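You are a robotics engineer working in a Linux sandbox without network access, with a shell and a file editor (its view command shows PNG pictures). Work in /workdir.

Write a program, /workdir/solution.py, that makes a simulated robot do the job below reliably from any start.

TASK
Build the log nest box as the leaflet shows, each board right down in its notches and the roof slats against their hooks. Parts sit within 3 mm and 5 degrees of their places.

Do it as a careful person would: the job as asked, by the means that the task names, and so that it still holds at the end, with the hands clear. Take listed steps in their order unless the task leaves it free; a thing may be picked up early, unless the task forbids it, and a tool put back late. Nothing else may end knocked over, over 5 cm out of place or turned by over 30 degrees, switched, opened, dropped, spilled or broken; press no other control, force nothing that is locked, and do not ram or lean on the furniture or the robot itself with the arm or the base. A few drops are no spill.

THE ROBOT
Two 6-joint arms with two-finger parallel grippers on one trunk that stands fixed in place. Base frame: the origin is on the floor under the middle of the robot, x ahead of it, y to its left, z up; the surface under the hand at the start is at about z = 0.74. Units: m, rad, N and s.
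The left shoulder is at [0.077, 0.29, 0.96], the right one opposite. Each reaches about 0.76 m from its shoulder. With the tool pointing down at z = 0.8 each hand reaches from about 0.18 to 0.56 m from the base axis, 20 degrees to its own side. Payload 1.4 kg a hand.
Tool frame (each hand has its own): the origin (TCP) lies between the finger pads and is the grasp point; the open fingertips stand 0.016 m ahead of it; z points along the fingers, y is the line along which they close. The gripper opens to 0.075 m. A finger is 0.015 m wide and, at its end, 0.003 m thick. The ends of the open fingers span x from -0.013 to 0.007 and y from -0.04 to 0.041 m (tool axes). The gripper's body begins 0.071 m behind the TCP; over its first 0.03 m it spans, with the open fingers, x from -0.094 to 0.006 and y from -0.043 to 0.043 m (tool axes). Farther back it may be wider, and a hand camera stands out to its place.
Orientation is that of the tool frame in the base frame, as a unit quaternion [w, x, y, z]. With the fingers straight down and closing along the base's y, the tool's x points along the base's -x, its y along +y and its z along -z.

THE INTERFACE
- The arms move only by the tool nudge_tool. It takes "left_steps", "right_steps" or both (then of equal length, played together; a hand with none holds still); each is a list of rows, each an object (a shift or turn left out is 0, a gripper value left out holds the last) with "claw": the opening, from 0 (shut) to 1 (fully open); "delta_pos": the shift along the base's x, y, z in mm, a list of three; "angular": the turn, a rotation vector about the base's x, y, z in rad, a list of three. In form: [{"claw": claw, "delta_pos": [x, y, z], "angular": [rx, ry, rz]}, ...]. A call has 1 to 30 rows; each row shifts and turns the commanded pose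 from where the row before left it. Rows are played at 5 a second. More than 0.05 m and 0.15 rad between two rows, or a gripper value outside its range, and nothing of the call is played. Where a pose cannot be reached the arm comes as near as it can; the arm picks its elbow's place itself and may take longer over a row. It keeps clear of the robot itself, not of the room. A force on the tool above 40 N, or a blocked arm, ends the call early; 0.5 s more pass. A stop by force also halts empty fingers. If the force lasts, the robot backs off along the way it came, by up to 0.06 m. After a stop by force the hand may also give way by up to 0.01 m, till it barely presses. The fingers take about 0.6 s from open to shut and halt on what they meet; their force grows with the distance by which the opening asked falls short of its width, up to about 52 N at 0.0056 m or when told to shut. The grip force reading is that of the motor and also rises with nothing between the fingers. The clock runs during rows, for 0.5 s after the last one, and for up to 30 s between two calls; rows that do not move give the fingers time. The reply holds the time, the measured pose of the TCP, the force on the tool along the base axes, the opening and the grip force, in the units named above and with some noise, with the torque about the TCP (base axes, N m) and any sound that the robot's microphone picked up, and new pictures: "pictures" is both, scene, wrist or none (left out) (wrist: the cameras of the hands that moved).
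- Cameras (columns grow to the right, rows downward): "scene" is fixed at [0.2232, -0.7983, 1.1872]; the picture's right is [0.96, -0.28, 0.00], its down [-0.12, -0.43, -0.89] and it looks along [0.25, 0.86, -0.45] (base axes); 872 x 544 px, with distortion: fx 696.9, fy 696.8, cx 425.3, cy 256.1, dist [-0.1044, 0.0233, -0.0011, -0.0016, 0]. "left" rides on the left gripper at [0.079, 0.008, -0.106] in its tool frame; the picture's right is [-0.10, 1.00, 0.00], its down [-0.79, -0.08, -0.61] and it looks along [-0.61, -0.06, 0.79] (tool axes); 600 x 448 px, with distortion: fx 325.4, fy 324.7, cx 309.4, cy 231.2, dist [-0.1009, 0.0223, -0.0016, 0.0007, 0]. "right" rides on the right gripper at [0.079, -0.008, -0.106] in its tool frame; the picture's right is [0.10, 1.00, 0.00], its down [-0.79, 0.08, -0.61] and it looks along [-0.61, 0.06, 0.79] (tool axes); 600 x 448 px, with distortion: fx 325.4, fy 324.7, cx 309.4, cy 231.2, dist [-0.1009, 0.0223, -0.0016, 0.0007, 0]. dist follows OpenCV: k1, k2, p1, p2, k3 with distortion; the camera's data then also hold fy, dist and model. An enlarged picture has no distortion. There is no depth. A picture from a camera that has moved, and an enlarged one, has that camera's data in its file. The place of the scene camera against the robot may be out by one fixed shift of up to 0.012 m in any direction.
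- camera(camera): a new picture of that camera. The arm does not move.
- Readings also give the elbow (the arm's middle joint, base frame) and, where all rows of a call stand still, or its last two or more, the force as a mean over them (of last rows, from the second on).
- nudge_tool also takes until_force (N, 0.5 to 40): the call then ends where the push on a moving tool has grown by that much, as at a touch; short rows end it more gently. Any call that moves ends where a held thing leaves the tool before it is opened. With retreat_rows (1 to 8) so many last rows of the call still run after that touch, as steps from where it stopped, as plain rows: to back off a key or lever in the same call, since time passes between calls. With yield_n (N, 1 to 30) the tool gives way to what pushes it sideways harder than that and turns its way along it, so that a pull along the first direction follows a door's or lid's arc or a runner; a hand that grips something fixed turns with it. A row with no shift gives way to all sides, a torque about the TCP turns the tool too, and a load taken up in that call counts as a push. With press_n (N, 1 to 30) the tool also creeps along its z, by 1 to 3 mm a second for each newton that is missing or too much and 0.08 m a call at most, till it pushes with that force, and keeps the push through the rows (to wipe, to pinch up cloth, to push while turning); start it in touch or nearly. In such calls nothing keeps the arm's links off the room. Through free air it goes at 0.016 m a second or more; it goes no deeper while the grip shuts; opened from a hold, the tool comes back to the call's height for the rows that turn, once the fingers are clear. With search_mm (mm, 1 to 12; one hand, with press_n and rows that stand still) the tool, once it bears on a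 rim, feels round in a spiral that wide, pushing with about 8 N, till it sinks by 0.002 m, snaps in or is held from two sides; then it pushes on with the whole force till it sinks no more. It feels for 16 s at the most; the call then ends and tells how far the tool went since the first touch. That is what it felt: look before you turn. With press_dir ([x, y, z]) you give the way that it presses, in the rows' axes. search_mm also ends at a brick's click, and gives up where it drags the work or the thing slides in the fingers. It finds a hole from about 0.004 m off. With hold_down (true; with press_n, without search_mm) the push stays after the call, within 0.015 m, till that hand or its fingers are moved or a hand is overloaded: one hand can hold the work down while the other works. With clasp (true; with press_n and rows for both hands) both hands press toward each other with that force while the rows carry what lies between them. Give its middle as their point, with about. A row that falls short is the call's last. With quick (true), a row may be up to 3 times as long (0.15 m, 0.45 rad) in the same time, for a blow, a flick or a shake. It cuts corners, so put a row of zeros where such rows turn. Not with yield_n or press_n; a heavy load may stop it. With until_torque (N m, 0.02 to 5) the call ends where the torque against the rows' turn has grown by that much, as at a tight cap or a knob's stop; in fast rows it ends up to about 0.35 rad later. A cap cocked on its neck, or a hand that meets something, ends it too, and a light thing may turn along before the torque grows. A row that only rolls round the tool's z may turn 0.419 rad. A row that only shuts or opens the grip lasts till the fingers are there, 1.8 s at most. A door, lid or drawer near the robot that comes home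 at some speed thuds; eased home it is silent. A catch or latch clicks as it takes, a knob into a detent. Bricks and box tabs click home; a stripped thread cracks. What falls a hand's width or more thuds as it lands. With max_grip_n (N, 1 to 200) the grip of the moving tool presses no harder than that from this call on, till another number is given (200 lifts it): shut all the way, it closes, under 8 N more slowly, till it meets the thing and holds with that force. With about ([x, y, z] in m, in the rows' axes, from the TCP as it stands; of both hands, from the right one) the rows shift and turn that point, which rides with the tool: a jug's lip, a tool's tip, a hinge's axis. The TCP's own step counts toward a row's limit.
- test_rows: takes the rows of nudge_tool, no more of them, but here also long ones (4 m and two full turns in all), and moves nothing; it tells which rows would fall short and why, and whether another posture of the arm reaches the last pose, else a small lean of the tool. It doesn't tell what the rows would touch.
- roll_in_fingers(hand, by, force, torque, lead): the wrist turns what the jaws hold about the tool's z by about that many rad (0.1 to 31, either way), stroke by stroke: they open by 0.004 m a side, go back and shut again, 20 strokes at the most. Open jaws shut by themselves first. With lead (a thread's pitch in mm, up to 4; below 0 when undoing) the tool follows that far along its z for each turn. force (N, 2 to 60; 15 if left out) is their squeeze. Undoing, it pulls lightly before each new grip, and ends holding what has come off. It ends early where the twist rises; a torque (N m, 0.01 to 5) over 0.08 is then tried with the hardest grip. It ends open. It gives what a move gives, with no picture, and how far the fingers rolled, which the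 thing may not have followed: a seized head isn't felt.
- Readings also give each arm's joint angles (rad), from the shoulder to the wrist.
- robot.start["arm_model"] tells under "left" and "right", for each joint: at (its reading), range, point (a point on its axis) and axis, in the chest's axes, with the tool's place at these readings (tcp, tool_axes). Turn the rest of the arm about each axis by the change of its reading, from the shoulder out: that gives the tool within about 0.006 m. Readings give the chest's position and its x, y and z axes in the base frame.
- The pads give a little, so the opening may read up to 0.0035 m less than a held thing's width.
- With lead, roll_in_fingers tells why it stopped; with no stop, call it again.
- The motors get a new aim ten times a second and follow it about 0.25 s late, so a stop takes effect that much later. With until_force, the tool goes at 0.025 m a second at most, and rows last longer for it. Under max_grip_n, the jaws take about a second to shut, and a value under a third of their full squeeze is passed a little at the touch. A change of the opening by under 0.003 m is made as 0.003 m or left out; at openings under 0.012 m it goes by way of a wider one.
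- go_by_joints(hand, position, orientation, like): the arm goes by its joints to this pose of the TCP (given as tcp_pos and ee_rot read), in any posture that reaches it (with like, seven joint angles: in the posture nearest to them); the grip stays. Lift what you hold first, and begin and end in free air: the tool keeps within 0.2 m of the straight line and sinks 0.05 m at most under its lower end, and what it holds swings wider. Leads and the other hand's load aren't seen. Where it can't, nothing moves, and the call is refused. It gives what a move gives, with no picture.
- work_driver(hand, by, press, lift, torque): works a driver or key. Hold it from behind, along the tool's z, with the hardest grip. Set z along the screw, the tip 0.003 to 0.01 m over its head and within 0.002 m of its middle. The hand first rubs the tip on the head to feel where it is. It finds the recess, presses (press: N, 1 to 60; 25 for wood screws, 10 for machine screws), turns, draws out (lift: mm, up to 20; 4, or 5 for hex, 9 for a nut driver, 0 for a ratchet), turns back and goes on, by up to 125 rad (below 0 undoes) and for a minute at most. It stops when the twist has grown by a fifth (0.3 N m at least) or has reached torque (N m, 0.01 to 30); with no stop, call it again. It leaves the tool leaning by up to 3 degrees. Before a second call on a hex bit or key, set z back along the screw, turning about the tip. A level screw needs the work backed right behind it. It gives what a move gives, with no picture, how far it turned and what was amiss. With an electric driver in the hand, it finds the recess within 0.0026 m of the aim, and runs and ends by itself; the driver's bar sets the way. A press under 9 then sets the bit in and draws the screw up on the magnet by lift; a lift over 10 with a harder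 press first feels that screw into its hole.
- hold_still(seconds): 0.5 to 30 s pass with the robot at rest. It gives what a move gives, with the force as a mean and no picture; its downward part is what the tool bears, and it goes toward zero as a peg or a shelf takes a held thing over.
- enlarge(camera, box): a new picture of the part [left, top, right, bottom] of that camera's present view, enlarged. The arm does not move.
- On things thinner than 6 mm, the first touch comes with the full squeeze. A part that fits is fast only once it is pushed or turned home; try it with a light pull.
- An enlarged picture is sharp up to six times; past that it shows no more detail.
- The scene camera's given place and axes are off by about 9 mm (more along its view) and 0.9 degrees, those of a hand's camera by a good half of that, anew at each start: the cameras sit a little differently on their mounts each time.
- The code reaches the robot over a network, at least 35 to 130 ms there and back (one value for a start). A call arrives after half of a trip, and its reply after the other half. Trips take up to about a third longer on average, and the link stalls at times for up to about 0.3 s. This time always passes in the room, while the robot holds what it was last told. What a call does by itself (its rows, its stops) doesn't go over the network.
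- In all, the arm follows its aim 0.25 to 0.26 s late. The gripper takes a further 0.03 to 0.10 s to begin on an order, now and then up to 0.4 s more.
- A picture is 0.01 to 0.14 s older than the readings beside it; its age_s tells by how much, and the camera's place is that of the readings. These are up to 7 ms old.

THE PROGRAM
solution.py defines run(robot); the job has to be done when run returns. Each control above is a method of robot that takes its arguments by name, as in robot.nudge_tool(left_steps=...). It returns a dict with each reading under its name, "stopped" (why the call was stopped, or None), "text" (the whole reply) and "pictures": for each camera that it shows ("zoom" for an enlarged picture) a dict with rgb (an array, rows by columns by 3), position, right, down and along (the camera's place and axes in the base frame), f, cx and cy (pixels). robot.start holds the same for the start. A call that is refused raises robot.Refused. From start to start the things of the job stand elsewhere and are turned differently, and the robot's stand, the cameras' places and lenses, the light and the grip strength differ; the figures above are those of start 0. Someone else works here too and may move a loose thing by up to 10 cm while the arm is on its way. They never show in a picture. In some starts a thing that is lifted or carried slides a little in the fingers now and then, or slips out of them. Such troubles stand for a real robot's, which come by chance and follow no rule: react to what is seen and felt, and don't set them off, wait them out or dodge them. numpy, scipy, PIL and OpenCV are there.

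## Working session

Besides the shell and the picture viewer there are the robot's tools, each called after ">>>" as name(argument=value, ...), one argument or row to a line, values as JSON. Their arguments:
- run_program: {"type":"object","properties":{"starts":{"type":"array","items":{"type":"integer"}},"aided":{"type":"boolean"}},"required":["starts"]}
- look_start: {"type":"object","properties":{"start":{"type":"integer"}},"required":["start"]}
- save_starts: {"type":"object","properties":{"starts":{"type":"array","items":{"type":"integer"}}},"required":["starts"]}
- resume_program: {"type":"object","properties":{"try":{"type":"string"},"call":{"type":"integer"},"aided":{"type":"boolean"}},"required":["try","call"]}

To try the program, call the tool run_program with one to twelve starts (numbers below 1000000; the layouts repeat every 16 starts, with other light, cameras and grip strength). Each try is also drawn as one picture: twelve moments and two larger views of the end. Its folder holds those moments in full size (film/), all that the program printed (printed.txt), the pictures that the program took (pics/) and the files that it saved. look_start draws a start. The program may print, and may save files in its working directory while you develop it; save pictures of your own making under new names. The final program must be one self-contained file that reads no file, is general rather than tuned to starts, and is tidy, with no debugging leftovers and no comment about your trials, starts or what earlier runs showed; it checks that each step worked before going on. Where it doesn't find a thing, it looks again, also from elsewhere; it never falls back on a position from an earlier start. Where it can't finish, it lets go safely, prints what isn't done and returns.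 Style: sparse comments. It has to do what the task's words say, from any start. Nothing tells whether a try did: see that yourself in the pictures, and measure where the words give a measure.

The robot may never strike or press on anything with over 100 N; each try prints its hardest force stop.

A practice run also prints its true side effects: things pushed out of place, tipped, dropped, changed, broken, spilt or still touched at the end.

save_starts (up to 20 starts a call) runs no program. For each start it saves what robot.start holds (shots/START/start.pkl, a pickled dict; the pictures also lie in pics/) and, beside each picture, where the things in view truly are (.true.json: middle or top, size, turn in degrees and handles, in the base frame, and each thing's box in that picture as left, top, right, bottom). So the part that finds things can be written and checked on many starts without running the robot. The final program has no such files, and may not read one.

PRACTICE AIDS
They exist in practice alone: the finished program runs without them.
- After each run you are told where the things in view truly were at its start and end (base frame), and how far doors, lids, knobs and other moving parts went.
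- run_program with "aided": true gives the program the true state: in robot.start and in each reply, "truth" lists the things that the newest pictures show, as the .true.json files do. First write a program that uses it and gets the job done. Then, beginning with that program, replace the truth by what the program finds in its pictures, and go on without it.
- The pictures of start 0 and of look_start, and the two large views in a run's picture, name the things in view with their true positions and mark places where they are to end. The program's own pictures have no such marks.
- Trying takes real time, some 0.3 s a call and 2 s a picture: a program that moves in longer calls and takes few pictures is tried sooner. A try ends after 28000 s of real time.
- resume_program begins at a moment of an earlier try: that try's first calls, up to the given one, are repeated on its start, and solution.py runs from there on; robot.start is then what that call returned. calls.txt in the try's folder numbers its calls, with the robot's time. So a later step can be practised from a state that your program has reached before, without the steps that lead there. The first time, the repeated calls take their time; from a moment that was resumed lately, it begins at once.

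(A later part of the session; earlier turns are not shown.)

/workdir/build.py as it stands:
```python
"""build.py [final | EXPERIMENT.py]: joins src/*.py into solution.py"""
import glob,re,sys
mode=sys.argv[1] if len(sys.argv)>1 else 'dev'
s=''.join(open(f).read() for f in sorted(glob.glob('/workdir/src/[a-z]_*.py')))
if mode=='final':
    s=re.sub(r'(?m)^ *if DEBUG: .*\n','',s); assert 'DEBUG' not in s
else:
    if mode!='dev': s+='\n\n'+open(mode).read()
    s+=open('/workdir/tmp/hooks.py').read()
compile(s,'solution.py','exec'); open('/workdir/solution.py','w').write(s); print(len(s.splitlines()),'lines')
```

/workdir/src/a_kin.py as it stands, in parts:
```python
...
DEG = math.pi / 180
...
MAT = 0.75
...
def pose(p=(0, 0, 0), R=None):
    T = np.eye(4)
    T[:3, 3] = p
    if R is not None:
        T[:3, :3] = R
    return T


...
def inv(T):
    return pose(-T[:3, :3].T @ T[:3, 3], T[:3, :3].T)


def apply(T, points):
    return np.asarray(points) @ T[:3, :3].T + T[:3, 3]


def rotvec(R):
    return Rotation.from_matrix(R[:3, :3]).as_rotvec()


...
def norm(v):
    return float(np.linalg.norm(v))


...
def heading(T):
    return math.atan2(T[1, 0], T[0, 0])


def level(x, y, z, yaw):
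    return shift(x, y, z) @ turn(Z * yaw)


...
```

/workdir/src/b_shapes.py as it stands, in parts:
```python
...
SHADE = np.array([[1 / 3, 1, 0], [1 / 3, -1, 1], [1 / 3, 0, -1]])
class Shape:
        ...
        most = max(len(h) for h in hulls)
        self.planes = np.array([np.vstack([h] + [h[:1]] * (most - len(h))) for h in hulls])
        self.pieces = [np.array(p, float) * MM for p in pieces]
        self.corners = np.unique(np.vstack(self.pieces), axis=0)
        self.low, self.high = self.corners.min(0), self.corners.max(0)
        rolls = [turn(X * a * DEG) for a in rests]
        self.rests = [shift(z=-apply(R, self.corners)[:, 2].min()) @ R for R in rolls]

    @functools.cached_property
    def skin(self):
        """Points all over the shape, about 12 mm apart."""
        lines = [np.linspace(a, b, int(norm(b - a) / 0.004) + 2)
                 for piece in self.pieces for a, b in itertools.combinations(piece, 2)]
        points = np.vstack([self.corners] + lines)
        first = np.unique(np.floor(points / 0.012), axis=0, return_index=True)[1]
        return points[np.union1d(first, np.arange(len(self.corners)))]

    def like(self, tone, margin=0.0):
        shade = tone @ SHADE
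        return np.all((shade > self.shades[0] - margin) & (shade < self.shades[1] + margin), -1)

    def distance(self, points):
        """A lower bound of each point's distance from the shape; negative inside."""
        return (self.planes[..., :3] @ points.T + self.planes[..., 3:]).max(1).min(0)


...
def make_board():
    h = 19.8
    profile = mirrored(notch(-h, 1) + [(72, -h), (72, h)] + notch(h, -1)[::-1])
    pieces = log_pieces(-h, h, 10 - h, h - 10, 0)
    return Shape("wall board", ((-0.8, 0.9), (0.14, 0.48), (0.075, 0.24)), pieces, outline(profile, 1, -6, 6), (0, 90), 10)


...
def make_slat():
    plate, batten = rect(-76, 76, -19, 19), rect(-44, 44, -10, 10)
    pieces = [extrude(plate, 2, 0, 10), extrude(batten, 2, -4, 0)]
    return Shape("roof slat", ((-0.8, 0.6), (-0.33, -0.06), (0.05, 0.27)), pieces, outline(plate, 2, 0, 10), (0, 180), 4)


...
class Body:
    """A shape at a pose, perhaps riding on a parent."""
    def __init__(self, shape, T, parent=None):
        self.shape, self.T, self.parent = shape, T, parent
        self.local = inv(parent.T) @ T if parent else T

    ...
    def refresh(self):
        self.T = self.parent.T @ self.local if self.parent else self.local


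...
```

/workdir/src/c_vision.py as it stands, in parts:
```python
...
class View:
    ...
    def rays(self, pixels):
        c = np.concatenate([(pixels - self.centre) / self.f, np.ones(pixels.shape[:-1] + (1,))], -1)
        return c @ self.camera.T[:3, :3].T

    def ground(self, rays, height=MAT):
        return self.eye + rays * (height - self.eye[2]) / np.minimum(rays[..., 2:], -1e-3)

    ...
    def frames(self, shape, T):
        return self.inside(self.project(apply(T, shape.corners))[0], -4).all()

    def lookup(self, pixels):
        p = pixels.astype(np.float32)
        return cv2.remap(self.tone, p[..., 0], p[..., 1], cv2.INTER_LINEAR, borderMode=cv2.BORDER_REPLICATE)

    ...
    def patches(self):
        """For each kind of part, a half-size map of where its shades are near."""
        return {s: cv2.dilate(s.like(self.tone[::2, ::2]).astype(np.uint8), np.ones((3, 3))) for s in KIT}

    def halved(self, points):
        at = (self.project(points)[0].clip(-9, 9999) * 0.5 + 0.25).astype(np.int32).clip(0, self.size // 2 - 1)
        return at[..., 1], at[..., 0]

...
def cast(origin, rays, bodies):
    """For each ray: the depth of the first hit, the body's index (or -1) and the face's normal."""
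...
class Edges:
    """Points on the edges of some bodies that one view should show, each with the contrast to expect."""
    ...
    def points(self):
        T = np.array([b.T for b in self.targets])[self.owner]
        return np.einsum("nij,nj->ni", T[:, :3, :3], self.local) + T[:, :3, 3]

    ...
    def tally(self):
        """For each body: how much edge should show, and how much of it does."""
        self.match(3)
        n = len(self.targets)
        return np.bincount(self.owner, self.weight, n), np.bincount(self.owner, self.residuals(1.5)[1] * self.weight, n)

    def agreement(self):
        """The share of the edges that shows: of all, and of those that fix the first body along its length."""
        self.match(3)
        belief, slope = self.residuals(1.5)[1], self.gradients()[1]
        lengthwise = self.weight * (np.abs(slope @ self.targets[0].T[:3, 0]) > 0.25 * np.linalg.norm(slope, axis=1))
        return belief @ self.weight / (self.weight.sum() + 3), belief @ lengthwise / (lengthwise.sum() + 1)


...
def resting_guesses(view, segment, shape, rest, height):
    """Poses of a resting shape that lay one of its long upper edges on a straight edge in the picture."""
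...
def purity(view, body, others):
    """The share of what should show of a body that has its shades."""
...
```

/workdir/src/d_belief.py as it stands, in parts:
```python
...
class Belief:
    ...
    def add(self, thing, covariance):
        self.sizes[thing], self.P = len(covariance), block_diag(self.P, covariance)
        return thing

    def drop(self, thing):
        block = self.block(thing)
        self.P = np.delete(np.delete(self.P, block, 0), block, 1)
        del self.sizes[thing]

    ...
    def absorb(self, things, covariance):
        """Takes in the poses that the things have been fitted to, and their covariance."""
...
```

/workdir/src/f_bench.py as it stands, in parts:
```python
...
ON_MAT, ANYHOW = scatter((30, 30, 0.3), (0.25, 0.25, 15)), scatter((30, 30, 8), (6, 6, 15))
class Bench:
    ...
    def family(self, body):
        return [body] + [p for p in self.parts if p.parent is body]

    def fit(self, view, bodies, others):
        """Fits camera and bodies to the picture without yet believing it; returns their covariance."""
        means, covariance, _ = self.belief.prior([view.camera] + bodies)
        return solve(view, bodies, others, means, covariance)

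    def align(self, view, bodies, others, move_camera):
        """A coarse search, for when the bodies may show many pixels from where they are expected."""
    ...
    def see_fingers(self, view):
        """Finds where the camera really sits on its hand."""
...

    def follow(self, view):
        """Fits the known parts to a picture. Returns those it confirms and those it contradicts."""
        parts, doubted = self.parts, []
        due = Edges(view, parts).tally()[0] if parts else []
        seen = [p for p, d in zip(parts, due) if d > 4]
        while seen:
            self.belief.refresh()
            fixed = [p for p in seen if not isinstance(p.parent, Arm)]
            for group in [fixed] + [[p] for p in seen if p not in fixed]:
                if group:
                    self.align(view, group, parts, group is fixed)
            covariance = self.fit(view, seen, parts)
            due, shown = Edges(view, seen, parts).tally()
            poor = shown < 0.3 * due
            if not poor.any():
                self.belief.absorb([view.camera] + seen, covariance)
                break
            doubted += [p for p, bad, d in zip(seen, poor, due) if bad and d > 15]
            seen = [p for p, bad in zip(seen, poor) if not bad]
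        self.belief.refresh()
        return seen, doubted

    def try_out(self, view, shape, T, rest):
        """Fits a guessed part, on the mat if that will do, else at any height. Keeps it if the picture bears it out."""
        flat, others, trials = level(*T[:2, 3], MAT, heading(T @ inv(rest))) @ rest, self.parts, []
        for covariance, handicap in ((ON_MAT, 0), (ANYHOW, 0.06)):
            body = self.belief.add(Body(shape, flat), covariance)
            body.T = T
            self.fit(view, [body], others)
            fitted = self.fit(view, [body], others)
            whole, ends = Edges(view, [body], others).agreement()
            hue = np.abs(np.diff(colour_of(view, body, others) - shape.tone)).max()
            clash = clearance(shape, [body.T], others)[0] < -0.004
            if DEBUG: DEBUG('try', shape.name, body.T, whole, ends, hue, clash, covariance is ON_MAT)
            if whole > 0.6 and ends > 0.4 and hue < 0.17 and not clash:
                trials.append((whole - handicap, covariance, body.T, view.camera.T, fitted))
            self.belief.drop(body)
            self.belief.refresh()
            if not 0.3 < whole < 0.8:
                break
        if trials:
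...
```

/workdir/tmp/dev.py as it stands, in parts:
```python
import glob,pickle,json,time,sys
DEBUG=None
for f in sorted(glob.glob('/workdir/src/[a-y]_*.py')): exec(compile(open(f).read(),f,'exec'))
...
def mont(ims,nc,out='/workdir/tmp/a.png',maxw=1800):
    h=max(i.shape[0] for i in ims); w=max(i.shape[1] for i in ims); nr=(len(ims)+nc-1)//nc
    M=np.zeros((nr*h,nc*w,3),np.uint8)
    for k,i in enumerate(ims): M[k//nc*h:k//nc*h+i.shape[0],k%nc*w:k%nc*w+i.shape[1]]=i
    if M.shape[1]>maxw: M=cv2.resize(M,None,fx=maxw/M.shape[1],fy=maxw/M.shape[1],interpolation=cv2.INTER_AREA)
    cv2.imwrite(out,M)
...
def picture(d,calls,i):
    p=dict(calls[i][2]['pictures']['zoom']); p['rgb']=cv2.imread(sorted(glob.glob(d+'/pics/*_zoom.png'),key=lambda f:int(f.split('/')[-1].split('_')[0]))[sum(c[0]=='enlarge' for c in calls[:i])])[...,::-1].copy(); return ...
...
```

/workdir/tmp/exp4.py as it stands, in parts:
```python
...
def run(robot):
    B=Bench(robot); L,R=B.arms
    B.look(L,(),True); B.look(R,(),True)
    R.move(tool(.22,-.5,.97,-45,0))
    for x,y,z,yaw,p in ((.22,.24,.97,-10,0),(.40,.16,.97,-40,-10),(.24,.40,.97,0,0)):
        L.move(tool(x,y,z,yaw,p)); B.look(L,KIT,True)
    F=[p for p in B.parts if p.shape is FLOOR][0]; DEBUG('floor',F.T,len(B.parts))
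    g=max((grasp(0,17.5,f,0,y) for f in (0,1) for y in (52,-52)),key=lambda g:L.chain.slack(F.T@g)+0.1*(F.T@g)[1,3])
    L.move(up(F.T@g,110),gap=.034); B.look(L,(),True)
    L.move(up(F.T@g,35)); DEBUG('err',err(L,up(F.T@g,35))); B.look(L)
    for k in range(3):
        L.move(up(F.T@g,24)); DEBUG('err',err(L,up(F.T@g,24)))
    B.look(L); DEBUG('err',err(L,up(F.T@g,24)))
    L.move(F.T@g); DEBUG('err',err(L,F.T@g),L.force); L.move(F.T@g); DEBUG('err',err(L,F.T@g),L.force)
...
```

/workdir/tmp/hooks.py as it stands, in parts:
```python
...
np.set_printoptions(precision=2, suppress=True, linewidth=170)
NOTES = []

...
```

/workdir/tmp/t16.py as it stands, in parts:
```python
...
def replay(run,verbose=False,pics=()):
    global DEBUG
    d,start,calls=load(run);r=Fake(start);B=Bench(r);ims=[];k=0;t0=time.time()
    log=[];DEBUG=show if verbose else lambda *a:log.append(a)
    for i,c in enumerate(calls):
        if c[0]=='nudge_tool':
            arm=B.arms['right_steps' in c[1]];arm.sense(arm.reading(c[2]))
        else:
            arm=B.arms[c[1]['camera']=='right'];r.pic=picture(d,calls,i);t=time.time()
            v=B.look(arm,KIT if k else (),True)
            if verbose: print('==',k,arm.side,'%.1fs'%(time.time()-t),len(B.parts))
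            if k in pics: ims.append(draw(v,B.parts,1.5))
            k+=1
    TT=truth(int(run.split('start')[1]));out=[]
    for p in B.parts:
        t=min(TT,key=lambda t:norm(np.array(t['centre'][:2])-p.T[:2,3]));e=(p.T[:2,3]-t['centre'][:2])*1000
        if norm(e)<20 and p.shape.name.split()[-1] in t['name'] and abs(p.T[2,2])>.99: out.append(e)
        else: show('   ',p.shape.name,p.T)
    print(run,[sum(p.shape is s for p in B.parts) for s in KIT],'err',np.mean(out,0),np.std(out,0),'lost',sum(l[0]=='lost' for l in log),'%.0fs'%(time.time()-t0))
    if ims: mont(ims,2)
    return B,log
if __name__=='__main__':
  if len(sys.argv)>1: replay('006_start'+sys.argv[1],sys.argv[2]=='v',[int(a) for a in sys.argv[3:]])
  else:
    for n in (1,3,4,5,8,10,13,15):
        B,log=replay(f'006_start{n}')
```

View /workdir/tmp/a.png

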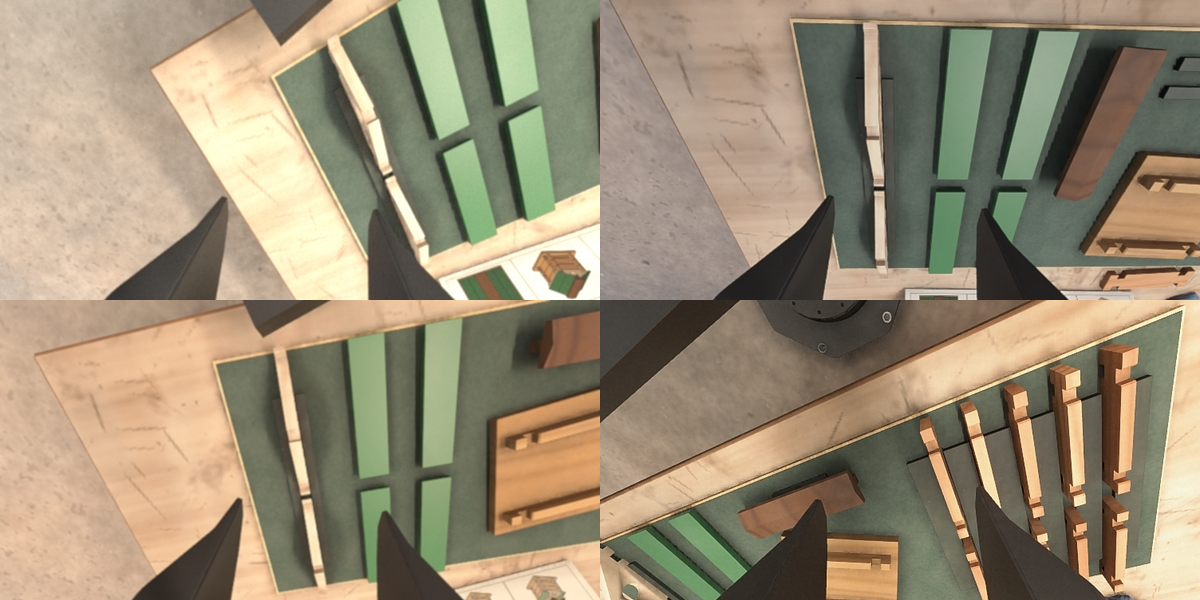

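```bash
cd /workdir && python3 - <<'E'
s=open('src/b_shapes.py').read()
s=s.replace('((-0.8, 0.9), (0.14, 0.48), (0.075, 0.24))','((-0.8, 0.9), (0.125, 0.48), (0.06, 0.24))')
s=s.replace('((-0.8, 0.6), (-0.33, -0.06), (0.05, 0.27))','((-0.8, 0.6), (-0.33, -0.015), (0.035, 0.27))')
s=s.replace('''    def like(self, tone, margin=0.0):
        shade = tone @ SHADE
        return np.all((shade > self.shades[0] - margin) & (shade < self.shades[1] + margin), -1)
''','''    def like(self, tone):
        shade = tone @ SHADE
        return np.all((shade > self.shades[0]) & (shade < self.shades[1]), -1)
''')
s=s.replace('''        self.shape, self.T, self.parent = shape, T, parent
''','''        self.shape, self.T, self.parent, self.trust = shape, T, parent, 0.0
''')
open('src/b_shapes.py','w').write(s)

s=open('src/f_bench.py').read()
a=s.index('    def follow(self, view):')
s=s[:a]+'''    def follow(self, view):
        """Fits the known parts to a picture. Returns those it confirms and those it contradicts."""
        parts, doubted = self.parts, []
        due = Edges(view, parts).tally()[0] if parts else []
        seen = [p for p, d in zip(parts, due) if d > 4]
        while seen:
            self.belief.refresh()
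            fixed = [p for p in seen if not isinstance(p.parent, Arm)]
            for group in [fixed] + [[p] for p in seen if p not in fixed]:
                if group:
                    self.align(view, group, parts, group is fixed)
            covariance = self.fit(view, seen, parts)
            due, shown = Edges(view, seen, parts).tally()
            poor = [s < 0.35 * d or s < 0.6 * d and purity(view, p, parts) < 0.35 for p, d, s in zip(seen, due, shown)]
            if not any(poor):
                self.belief.absorb([view.camera] + seen, covariance)
                for part, gain in zip(seen, shown - 0.5 * due):
                    part.trust = min(part.trust + gain, 100)
                break
            doubted += [p for p, bad, d in zip(seen, poor, due) if bad and d > 15]
            seen = [p for p, bad in zip(seen, poor) if not bad]
        self.belief.refresh()
        return seen, doubted

    def rate(self, view, body, others):
        """How far the picture speaks for a fitted body; nothing if it speaks against it."""
        edges = Edges(view, [body], others)
        (whole, ends), pure = edges.agreement(), purity(view, body, others)
        if DEBUG: DEBUG('  rate', body.shape.name, body.T, whole, ends, pure, edges.weight.sum())
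        return (whole * pure - 0.4) * edges.weight.sum() * (whole > 0.6 and ends > 0.42 and pure > 0.7), whole * pure

    def try_out(self, view, shape, T, rest):
        """Fits a guessed part, on the mat if that will do, else at any height. Keeps it if the picture bears it out."""
        flat, trials = level(*T[:2, 3], MAT, heading(T @ inv(rest))) @ rest, []
        rivals = [p for p in self.parts if overlap(Body(shape, T), p)]
        others = [p for p in self.parts if p not in rivals]
        if any(p.shape is shape or p.parent for p in rivals):
            return False
        for covariance, handicap in ((ON_MAT, 1.0), (ANYHOW, 0.85)):
            body = self.belief.add(Body(shape, flat), covariance)
            body.T = T
            self.fit(view, [body], others)
            fitted = self.fit(view, [body], others)
            rating, share = self.rate(view, body, others)
            rivals = [p for p in self.parts if p is not body and overlap(body, p)]
            if rating > sum(p.trust for p in rivals) and not any(p.parent for p in rivals):
                trials.append((rating * handicap, covariance, body.T, view.camera.T, fitted, rivals))
            self.belief.drop(body)
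            self.belief.refresh()
            if not 0.25 < share < 0.8:
                break
        if trials:
            rating, covariance, T, camera, fitted, rivals = max(trials, key=lambda t: t[0])
            body = self.belief.add(Body(shape, flat), covariance)
            body.T, body.trust, view.camera.T = T, rating, camera
            self.belief.absorb([view.camera, body], fitted)
            if DEBUG: DEBUG('found', shape.name, body.T, rating, len(rivals))
            for rival in rivals:
                self.forget(rival)
        return bool(trials)

    def forget(self, part):
        if DEBUG: DEBUG('lost', part.shape.name, part.T)
        for body in self.family(part):
            self.belief.drop(body)

    def unexplained(self, view, segment):
        """The tones beside a straight edge, unless known parts or the hand account for it."""
        across = np.diff(segment, axis=0)[0, ::-1] * [1, -1]
        pixels = np.linspace(*segment, 7)[1:-1, None] + np.outer((-3, 3), across / norm(across))
        hit = cast(view.eye, view.rays(pixels.reshape(-1, 2)), self.parts + view.riders)[1].reshape(5, 2) >= 0
        return np.median(view.lookup(pixels), 0)[hit.mean(0) < 0.5] if hit.any(1).mean() < 0.7 else np.zeros((0, 3))

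    def guesses(self, view, shapes):
        """Likely poses of parts on the straight edges that no known part explains, best first."""
        found, slides = [], np.arange(-0.066, 0.067, 0.003)
        for segment in view.segments:
            spot = view.ground(view.rays(segment.mean(0)), MAT + 0.02)
            if not (0.1 < spot[0] < 0.75 and abs(spot[1]) < 0.65) or norm(spot - view.eye) > 0.6:
                continue
            tones = self.unexplained(view, segment)
            for shape, rest in [(s, rest) for s in shapes if s.like(tones).any() for rest in s.rests]:
                for T, along in resting_guesses(view, segment, shape, rest, MAT):
                    moves = np.outer(slides, along)[:, None]
                    cover = view.patches[shape][view.halved(apply(T, shape.skin[::3]) + moves)].mean(1)
                    if cover.max() > 0.55:
                        edges = Edges(view, [Body(shape, T)], spacing=9.0)
                        scores = edges.scores(edges.points() + moves) * cover * (edges.weight.sum() > 10)
                        T = pose(moves[scores.argmax(), 0]) @ T
                        if view.frames(shape, T):
                            found.append((scores.max(), shape, T, rest, segment))
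        return sorted(found, key=lambda g: -g[0])

    def discover(self, view, shapes):
        """Adds the parts of these shapes that the picture shows and that are not known yet."""
        camera, failed = view.camera.T, []
        for score, shape, T, rest, segment in self.guesses(view, shapes):
            if score < 0.12 or len(failed) > 12:
                break
            again = any(r is rest and norm(T[:3, 3] - p) < 0.012 for r, p in failed)
            if again or not len(self.unexplained(view, segment)):
                continue
            if not self.try_out(view, shape, T, rest):
                failed.append((rest, T[:3, 3]))
            elif norm(rotvec(view.camera.T @ inv(camera))) > DEG:
                return self.discover(view, shapes)

    def missing(self):
        return [s for s in KIT if sum(p.shape is s and p.trust > 15 for p in self.parts) < s.count]

    def look(self, arm, search=False, fingers=False):
        view = arm.view()
        if fingers:
            self.see_fingers(view)
        seen, doubted = self.follow(view)
        for part in doubted:
            self.forget(part)
        if search and self.missing():
            self.discover(view, self.missing())
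        return view
'''
open('src/f_bench.py','w').write(s)
s=open('src/b_shapes.py').read()
s+='''

def overlap(a, b):
    """Whether two bodies take up the same room."""
    if norm(a.T[:3, 3] - b.T[:3, 3]) > 0.2:
        return False
    inside = [np.mean(q.shape.distance(apply(inv(q.T) @ p.T, p.shape.skin)) < -0.002) for p, q in ((a, b), (b, a))]
    return max(inside) > 0.05
'''
open('src/b_shapes.py','w').write(s)
s=open('tmp/t16.py').read()
s=s.replace("B.look(arm,KIT if k else (),True)","B.look(arm,k>1 or run[:3]=='006' and k>0,True)")
s=s[:s.index("if __name__")]+'''if __name__=='__main__':
  if len(sys.argv)>1 and sys.argv[1][0]=='0': replay(sys.argv[1],sys.argv[2]=='v',[int(a) for a in sys.argv[3:]])
  else:
    R=['008_start%d'%n for n in (17,18,19,22,23,25,27,28)]+['007_start0']+['006_start%d'%n for n in (4,5,8,10,13,15)]
    for run in R[int(sys.argv[1])::2]: B,log=replay(run)
'''
open('tmp/t16.py','w').write(s)
E
export OMP_NUM_THREADS=1 OPENBLAS_NUM_THREADS=1; (python3 tmp/t16.py 1 > tmp/o1.txt 2>&1 &) ; python3 tmp/t16.py 2 2>&1 | tail -40; sleep 5; cat tmp/o1.txt
```

```text
    roof slat (442.7 -290.3 753.9 | -178.2 tilt 0.0)
    wall board (533.1 75.9 755.9 | -83.8 tilt 90.0)
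    ridge (279.0 -147.1 755.6 | -0.6 tilt 0.6)
    gable (629.3 -233.5 750.2 | 10.9 tilt 3.8)
008_start19 [10, 1, 3, 4, 1] err [1.15 1.48] [0.96 0.44] lost 2 22s
    ridge (252.2 -28.3 754.3 | -92.1 tilt 1.1)
    wall board (426.1 185.4 769.8 | 177.8 tilt 0.0)
    roof slat (450.0 -291.3 753.9 | 177.9 tilt 0.1)
008_start23 [10, 1, 2, 4, 1] err [-4.93 -7.6 ] [0.37 0.46] lost 0 29s
    wall board (520.3 99.8 769.7 | -7.0 tilt 1.2)
    roof slat (507.7 -332.1 754.0 | 172.8 tilt 0.0)
    gable (721.5 -387.7 749.9 | -5.9 tilt 0.9)
008_start27 [10, 1, 3, 5, 0] err [-0.5  -3.34] [1.3  0.57] lost 2 23s
    ridge (236.0 15.3 753.5 | -88.9 tilt 0.7)
007_start0 [10, 1, 0, 1, 1] err [-2.77  3.36] [2.92 2.25] lost 0 12s
    ridge (270.4 -8.6 754.3 | 87.0 tilt 1.2)
    roof slat (464.3 -274.5 753.9 | 177.1 tilt 0.1)
006_start5 [7, 1, 2, 4, 1] err [-1.92 -0.01] [0.77 1.11] lost 4 22s
    roof slat (476.0 -294.3 754.0 | 155.2 tilt 0.0)
    ridge (270.4 -18.5 751.4 | 90.9 tilt 1.2)
006_start10 [9, 1, 2, 4, 1] err [-3.57  1.34] [0.31 0.36] lost 2 17s
    ridge (339.3 -16.2 753.8 | -75.6 tilt 0.6)
    roof slat (611.2 -209.3 754.0 | -165.5 tilt 0.1)
    roof slat (601.4 -211.4 754.0 | 14.4 tilt 0.0)
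    roof slat (601.4 -211.4 754.0 | 14.4 tilt 0.0)
006_start15 [10, 1, 2, 7, 1] err [-0.24 -5.31] [3.3  0.97] lost 0 20s
```

```bash
cd /workdir && cat tmp/o1.txt; python3 - <<'E'
s=open('src/b_shapes.py').read()
s=s[:s.index('\n\ndef overlap')]+'''

def overlap(a, b):
    """Whether two bodies take up the same room."""
    if norm(a.T[:3, 3] - b.T[:3, 3]) > 0.2:
        return False
    inside = [np.mean(q.shape.distance(apply(inv(q.T) @ p.T, p.shape.core)) < 0) for p, q in ((a, b), (b, a))]
    return max(inside) > 0.08
'''
s=s.replace('''    def like(self, tone):''','''    @functools.cached_property
    def core(self):
        return np.vstack([p.mean(0) + k * (p - p.mean(0)) for p in self.pieces for k in (0.2, 0.45, 0.7)])

    def like(self, tone):''')
open('src/b_shapes.py','w').write(s)
E
export OMP_NUM_THREADS=1; python3 tmp/t16.py 008_start27 v 7 8 9 10 | grep -v "rate" | cut -c1-100
```

```text
    roof slat (417.9 -340.9 754.0 | 172.0 tilt 0.0)
008_start18 [10, 1, 1, 4, 0] err [-3.29  3.6 ] [1.62 0.76] lost 1 25s
    roof slat (469.7 -287.1 753.9 | 172.2 tilt 0.0)
    ridge (299.2 -5.4 754.2 | 82.1 tilt 0.5)
008_start22 [10, 1, 2, 5, 1] err [ 2.02 -4.25] [1.6  0.81] lost 1 23s
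    roof slat (488.4 -283.1 754.0 | -174.1 tilt 0.0)
    roof slat (488.4 -283.1 754.0 | -174.2 tilt 0.0)
008_start25 [9, 1, 2, 4, 0] err [-2.77 -5.22] [3.36 0.87] lost 2 20s
    roof slat (450.5 -369.0 754.0 | -11.7 tilt 0.0)
    gable (664.3 -345.0 748.5 | -8.4 tilt 3.9)
008_start28 [10, 1, 2, 4, 0] err [-0.65 -3.44] [1.02 0.56] lost 1 20s
    roof slat (437.1 -341.3 753.9 | 170.7 tilt 0.0)
    ridge (495.7 33.7 750.0 | 168.8 tilt 0.0)
006_start4 [10, 1, 2, 4, 1] err [-3.57 -6.59] [3.08 1.09] lost 1 21s
    ridge (300.6 192.1 750.3 | -76.9 tilt 0.1)
    roof slat (560.7 -10.9 754.0 | 13.4 tilt 0.0)
006_start8 [9, 1, 2, 4, 1] err [-2.16  2.96] [4.39 1.11] lost 1 21s
    roof slat (432.4 -403.6 754.0 | -15.0 tilt 0.1)
    ridge (302.3 -102.1 749.8 | 75.5 tilt 3.1)
006_start13 [10, 1, 2, 4, 1] err [-5.96 -1.08] [0.54 1.28] lost 3 24s
== 0 left 0.2s 0
== 1 right 0.1s 0
found wall board (406.3 205.3 769.8 | 171.3 tilt 0.0) 27.03 0
found wall board (419.5 293.1 769.8 | 171.3 tilt 0.0) 26.42 0
found roof slat (327.8 -305.5 754.0 | 171.2 tilt 0.0) 16.42 0
found ridge (330.7 -53.1 750.0 | 81.1 tilt 0.0) 11.62 0
found wall board (412.4 249.2 769.8 | 171.3 tilt 0.0) 24.88 0
found wall board (391.6 115.9 769.8 | 171.3 tilt 0.0) 19.05 0
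found wall board (582.5 223.7 769.8 | 171.5 tilt 0.0) 8.62 0
found wall board (589.8 268.4 769.8 | 171.4 tilt 0.0) 12.20 0
found roof slat (340.4 -226.2 754.0 | -8.7 tilt 0.0) 13.61 0
found floor (468.8 -94.9 750.0 | 57.1 tilt 0.0) 48.87 0
found wall board (561.9 89.9 769.6 | -8.8 tilt 1.9) 5.82 0
found wall board (398.4 160.8 769.8 | -8.6 tilt 0.0) 9.34 0
== 2 left 6.7s 12
found wall board (566.5 138.6 769.8 | 172.6 tilt 0.0) 18.30 0
found gable (599.5 178.7 750.4 | -7.1 tilt 2.6) 4.30 0
== 3 left 2.0s 14
lost gable (599.4 177.9 750.3 | -7.1 tilt 2.6)
found wall board (572.2 182.9 769.8 | 172.6 tilt 0.0) 18.16 0
== 4 left 2.2s 14
== 5 left 2.1s 14
== 6 left 1.6s 14
found roof slat (506.6 -332.5 754.0 | 172.7 tilt 0.0) 24.46 0
found roof slat (516.7 -252.9 754.0 | -7.3 tilt 0.0) 16.79 0
== 7 right 2.1s 16
lost ridge (334.5 -55.9 750.3 | 82.9 tilt 0.0)
== 8 right 2.5s 15
found gable (495.6 -421.5 750.0 | 172.8 tilt 0.0) 25.40 0
found gable (718.4 -387.0 752.2 | -6.1 tilt 1.8) 4.97 0
== 9 right 1.5s 17
found gable (328.2 -400.2 750.0 | 172.7 tilt 0.0) 31.75 0
== 10 right 1.6s 18
    roof slat (507.7 -332.1 753.9 | 172.8 tilt 0.0)
    gable (721.0 -387.3 750.2 | -6.0 tilt 1.9)
008_start27 [10, 1, 3, 4, 0] err [-0.38 -3.3 ] [1.3  0.56] lost 0 23s
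```

View /workdir/tmp/a.png

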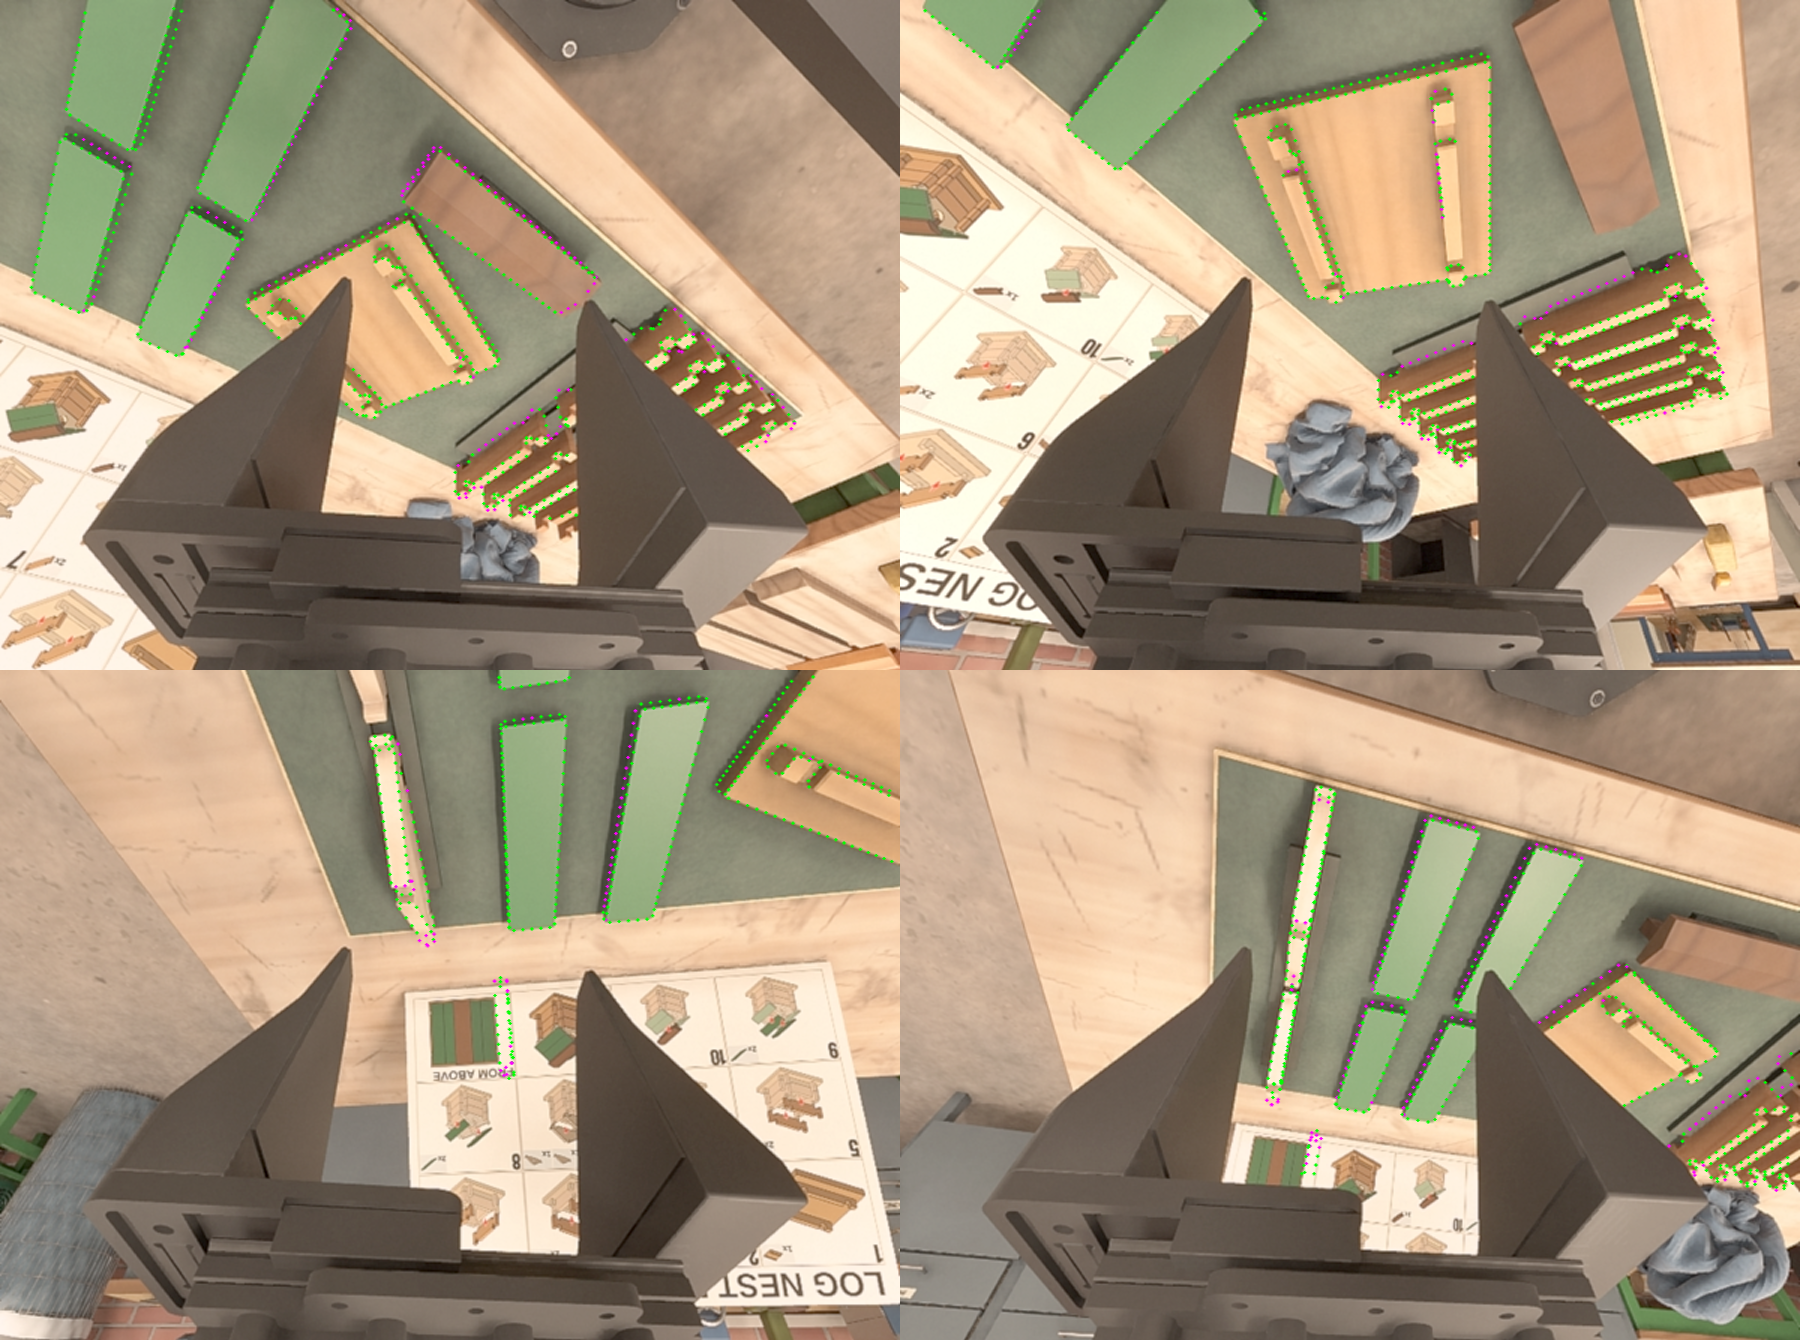

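```bash
cd /workdir && sed -i 's/B.look(L,(),True)/B.look(L,False,True)/g; s/B.look(R,(),True)/B.look(R,False,True)/; s/B.look(L,KIT,True)/B.look(L,True,True)/' tmp/exp4.py && sed -i "s/^        if DEBUG: DEBUG('  rate'.*/        if DEBUG: VERBOSE and DEBUG('  rate', body.shape.name, body.T, whole, ends, pure, edges.weight.sum())/" src/f_bench.py && sed -i 's/^NOTES = \[\]/NOTES, VERBOSE = [], False/' tmp/hooks.py && sed -i 's/^DEBUG=None/DEBUG=None;VERBOSE=False/' tmp/dev.py && python3 build.py tmp/exp4.py
```

```text
1100 lines
```

>>> run_program(
  starts=[0],
)

```text
start 0: the program ran to its end; ended at 60 s after 58 calls; force stops 0; side effects: none; picture: runs/009_start0/film.png
truly, at the start (base frame, m): nest box floor middle [0.393, 0.032, 0.767], turned -26.0 degrees; notched wall board middle [0.27, 0.191, 0.77], turned 0.0 degrees; notched wall board middle [0.442, 0.19, 0.77], turned 0.0 degrees; notched wall board middle [0.27, 0.236, 0.77], turned 0.0 degrees; notched wall board middle [0.442, 0.235, 0.77], turned 0.0 degrees; notched wall board middle [0.27, 0.281, 0.77], turned 0.0 degrees; notched wall board middle [0.442, 0.28, 0.77], turned 0.0 degrees; notched wall board middle [0.27, 0.326, 0.77], turned 0.0 degrees; notched wall board middle [0.442, 0.325, 0.77], turned 0.0 degrees; notched wall board middle [0.27, 0.371, 0.77], turned 0.0 degrees; notched wall board middle [0.442, 0.37, 0.77], turned 0.0 degrees; entrance gable middle [0.272, -0.329, 0.781], turned 0.0 degrees; plain gable middle [0.44, -0.33, 0.781], turned 0.0 degrees; green roof slat middle [0.271, -0.159, 0.757], turned -90.0 degrees; green roof slat middle [0.441, -0.16, 0.757], turned -90.0 degrees; green roof slat middle [0.271, -0.239, 0.757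], turned -90.0 degrees
truly, at the end (base frame, m): nest box floor middle [0.409, -0.005, 0.767], turned -76.0 degrees; notched wall board middle [0.407, 0.048, 0.795], turned 14.0 degrees; notched wall board middle [0.442, 0.19, 0.77], turned 0.0 degrees; notched wall board middle [0.27, 0.236, 0.77], turned 0.0 degrees; notched wall board middle [0.442, 0.235, 0.77], turned 0.0 degrees; notched wall board middle [0.27, 0.281, 0.77], turned 0.0 degrees; notched wall board middle [0.442, 0.28, 0.77], turned 0.0 degrees; notched wall board middle [0.27, 0.326, 0.77], turned 0.0 degrees; notched wall board middle [0.442, 0.325, 0.77], turned 0.0 degrees; notched wall board middle [0.27, 0.371, 0.77], turned 0.0 degrees; notched wall board middle [0.442, 0.37, 0.77], turned 0.0 degrees; entrance gable middle [0.272, -0.329, 0.781], turned 0.0 degrees; plain gable middle [0.44, -0.33, 0.781], turned 0.0 degrees; green roof slat middle [0.271, -0.159, 0.757], turned -90.0 degrees; green roof slat middle [0.441, -0.16, 0.757], turned -90.0 degrees; green roof slat middle [0.271, -0.239, 0.757], turned -90.0 degrees
up, parts, group is fixed)
    ~~~~~~~~~~^^^^^^^^^^^^^^^^^^^^^^^^^^^^^^^^^^^^
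  File "solution.py", line 854, in align
    covariance = self.belief.between(lead, view.camera)
  File "solution.py", line 663, in between
    J = self.jacobian(thing) - carry(thing.T[:3, 3] - other.T[:3, 3]) @ self.jacobian(other)
        ~~~~~~~~~~~~~^^^^^^^
  File "solution.py", line 659, in jacobian
    return J + carry(thing.T[:3, 3] - thing.parent.T[:3, 3]) @ self.jacobian(thing.parent) if thing.parent else J
                                                               ~~~~~~~~~~~~~^^^^^^^^^^^^^^
  File "solution.py", line 658, in jacobian
    J[:, self.block(thing)] = thing.levers()
         ~~~~~~~~~~^^^^^^^
  File "solution.py", line 635, in block
    return slice(start, start + self.sizes[thing])
                                ~~~~~~~~~~^^^^^^^
KeyError: <<run_path>.Body object at 0x7f8928279b70>

calls 58, real 143 s, in calls 128 s
```

```bash
cd /workdir && grep -v found runs/009_start0/notes.txt | head -48 | cut -c1-150; ls runs/009_start0/pics | wc -l; python3 - <<'E'
import glob,cv2,numpy as np
exec(open('/workdir/tmp/dev.py').read())
f=sorted(glob.glob('runs/009_start0/pics/*zoom.png'))[7:]
mont([cv2.resize(cv2.imread(x)[:330,80:520],None,fx=.8,fy=.8,interpolation=cv2.INTER_AREA) for x in f],5)
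E
```

```text
  9 floor (394.3 36.0 750.0 | -24.8 tilt 0.2) 12
 12 err [-0.77 -0.27  0.27 -0.04  0.02 -0.07]
 14 err [-3.12  0.22 -4.08  0.17  0.73  0.01]
 15 err [ 1.48 -0.96 -0.26 -0.1  -0.1  -0.12]
 16 err [ 0.57  0.31  0.14 -0.19 -0.08 -0.01]
 17 err [-0.27 -0.39 -0.45 -0.18 -0.15 -0.14]
 18 err [-0.89  0.33 -0.15  0.05  0.23  0.21] [-1.7  1.   1.3]
 19 err [-0.09 -0.13 -0.79 -0.11  0.04 -0.27] [-0.3  0.1  0.3]
 20 gap 11.80 [-0.83  0.26 -1.5   0.13  0.23 -0.12] [-0.6  1.1  0.8]
 22 err [ -1.36   2.23 -11.7    1.01   0.74   0.04] [-2.   1.4 -4.5]
 26 err [-0.61 -1.67  1.36 -0.07 -0.23  0.18] [ 9.6 -6.9  0.8]
 27 err [-0.19 -1.61  0.66 -0.07 -0.22  0.14] [ 1.3 -1.1  2.5]
 29 floor (421.5 -0.6 750.1 | -74.8 tilt 0.0) (420.0 0.0 750.0 | -74.9 tilt 0.0)
 31 lost floor (421.6 -0.5 750.1 | -74.8 tilt 0.0)
 32 err [ 0.91  0.38 -1.72 -0.09  0.2   0.4 ]
 33 err [-3.    1.79 -2.25  0.1   0.56 -0.19]
 34 err [-2.45  1.65 -2.15  0.11  0.43 -0.05]
 35 err [-2.88  0.33 -1.19  0.03  0.08 -0.01] [-0.5  2.2  3.1]
 36 gap 11.40 [-3.86  0.66 -2.05  0.08  0.52 -0.02] [-0.8 -0.2  0.6]
 37 in hand (4.4 -0.1 1.6 | -0.2 tilt 0.5) [-4.4  -0.02 -1.62  9.04 -2.78  2.98]
 39 in hand [-4.37 -0.05 -1.73  9.81 -3.62  3.47]
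 42 err 32 [-3.36 -0.44 -4.96  0.19  0.52 -0.24]
 43    seen [-3.27  0.29 -4.9   0.38  0.44 -0.15] [-4.44 -0.1  -1.74 12.17 -5.92  4.22]
 44 err 24 [-1.76 -0.62 -3.43  0.4   0.4  -0.14]
 45    seen [-2.22 -0.32 -3.35  0.28  0.42 -0.15] [-4.44 -0.11 -1.8  13.18 -6.27  4.22]
 46 err 24 [ 3.11 -1.28  0.16 -0.35 -0.33  0.02]
 47    seen [ 2.51 -1.69 -0.47 -0.62 -0.28  0.01] [-4.43 -0.13 -1.81 14.1  -6.28  4.14]
 48 err 24 [-2.68  1.46 -1.26 -0.05  0.36 -0.01]
 49    seen [-2.93  1.99 -1.17  0.1   0.41 -0.05] [-4.44 -0.14 -1.8  14.56 -6.62  4.19]
 50 err 14 [-0.41  0.56 18.37 -0.02  0.16 -0.12] [-2.   3.1  2.3]
 51    seen [-0.67  0.78 19.02  0.01  0.16 -0.1 ] [-4.43 -0.14 -1.81 14.54 -6.23  4.18]
 52 err 4 [-0.95  1.28  9.27  0.14  0.23 -0.12] [ 1.4 -0.3  5.8]
 53    seen [-1.19  1.66  9.54  0.13  0.19 -0.16] [-4.44 -0.15 -1.84 15.17 -6.35  4.18]
 54 err -4 [-0.91  1.25  8.96  0.1   0.23 -0.16] [ 1.9  0.9 11.5]
 55    seen [-1.06  1.54  9.18  0.14  0.19 -0.11] [-4.44 -0.16 -1.86 15.45 -6.48  4.2 ]
 56 err [ -3.27   2.82 -10.12   0.48   0.96  -0.15] [ 3.1 -2.  -1.2]
 58 Traceback (most recent call last):
  File "solution.py", line 1095, in run
    inner_run(Recorder(robot))
    ~~~~~~~~~^^^^^^^^^^^^^^^^^
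  File "solution.py", line 1044, in run
    L.move(up(L.T,60)); B.look(L); DEBUG('placed',difference(b.local,S)*1000,F.T)
                        ~~~~~~^^^
  File "solution.py", line 988, in look
    seen, doubted = self.follow(view)
                    ~~~~~~~~~~~^^^^^^
  File "solution.py", line 884, in follow
    self.align(view, group, parts, group is fixed)
56
```

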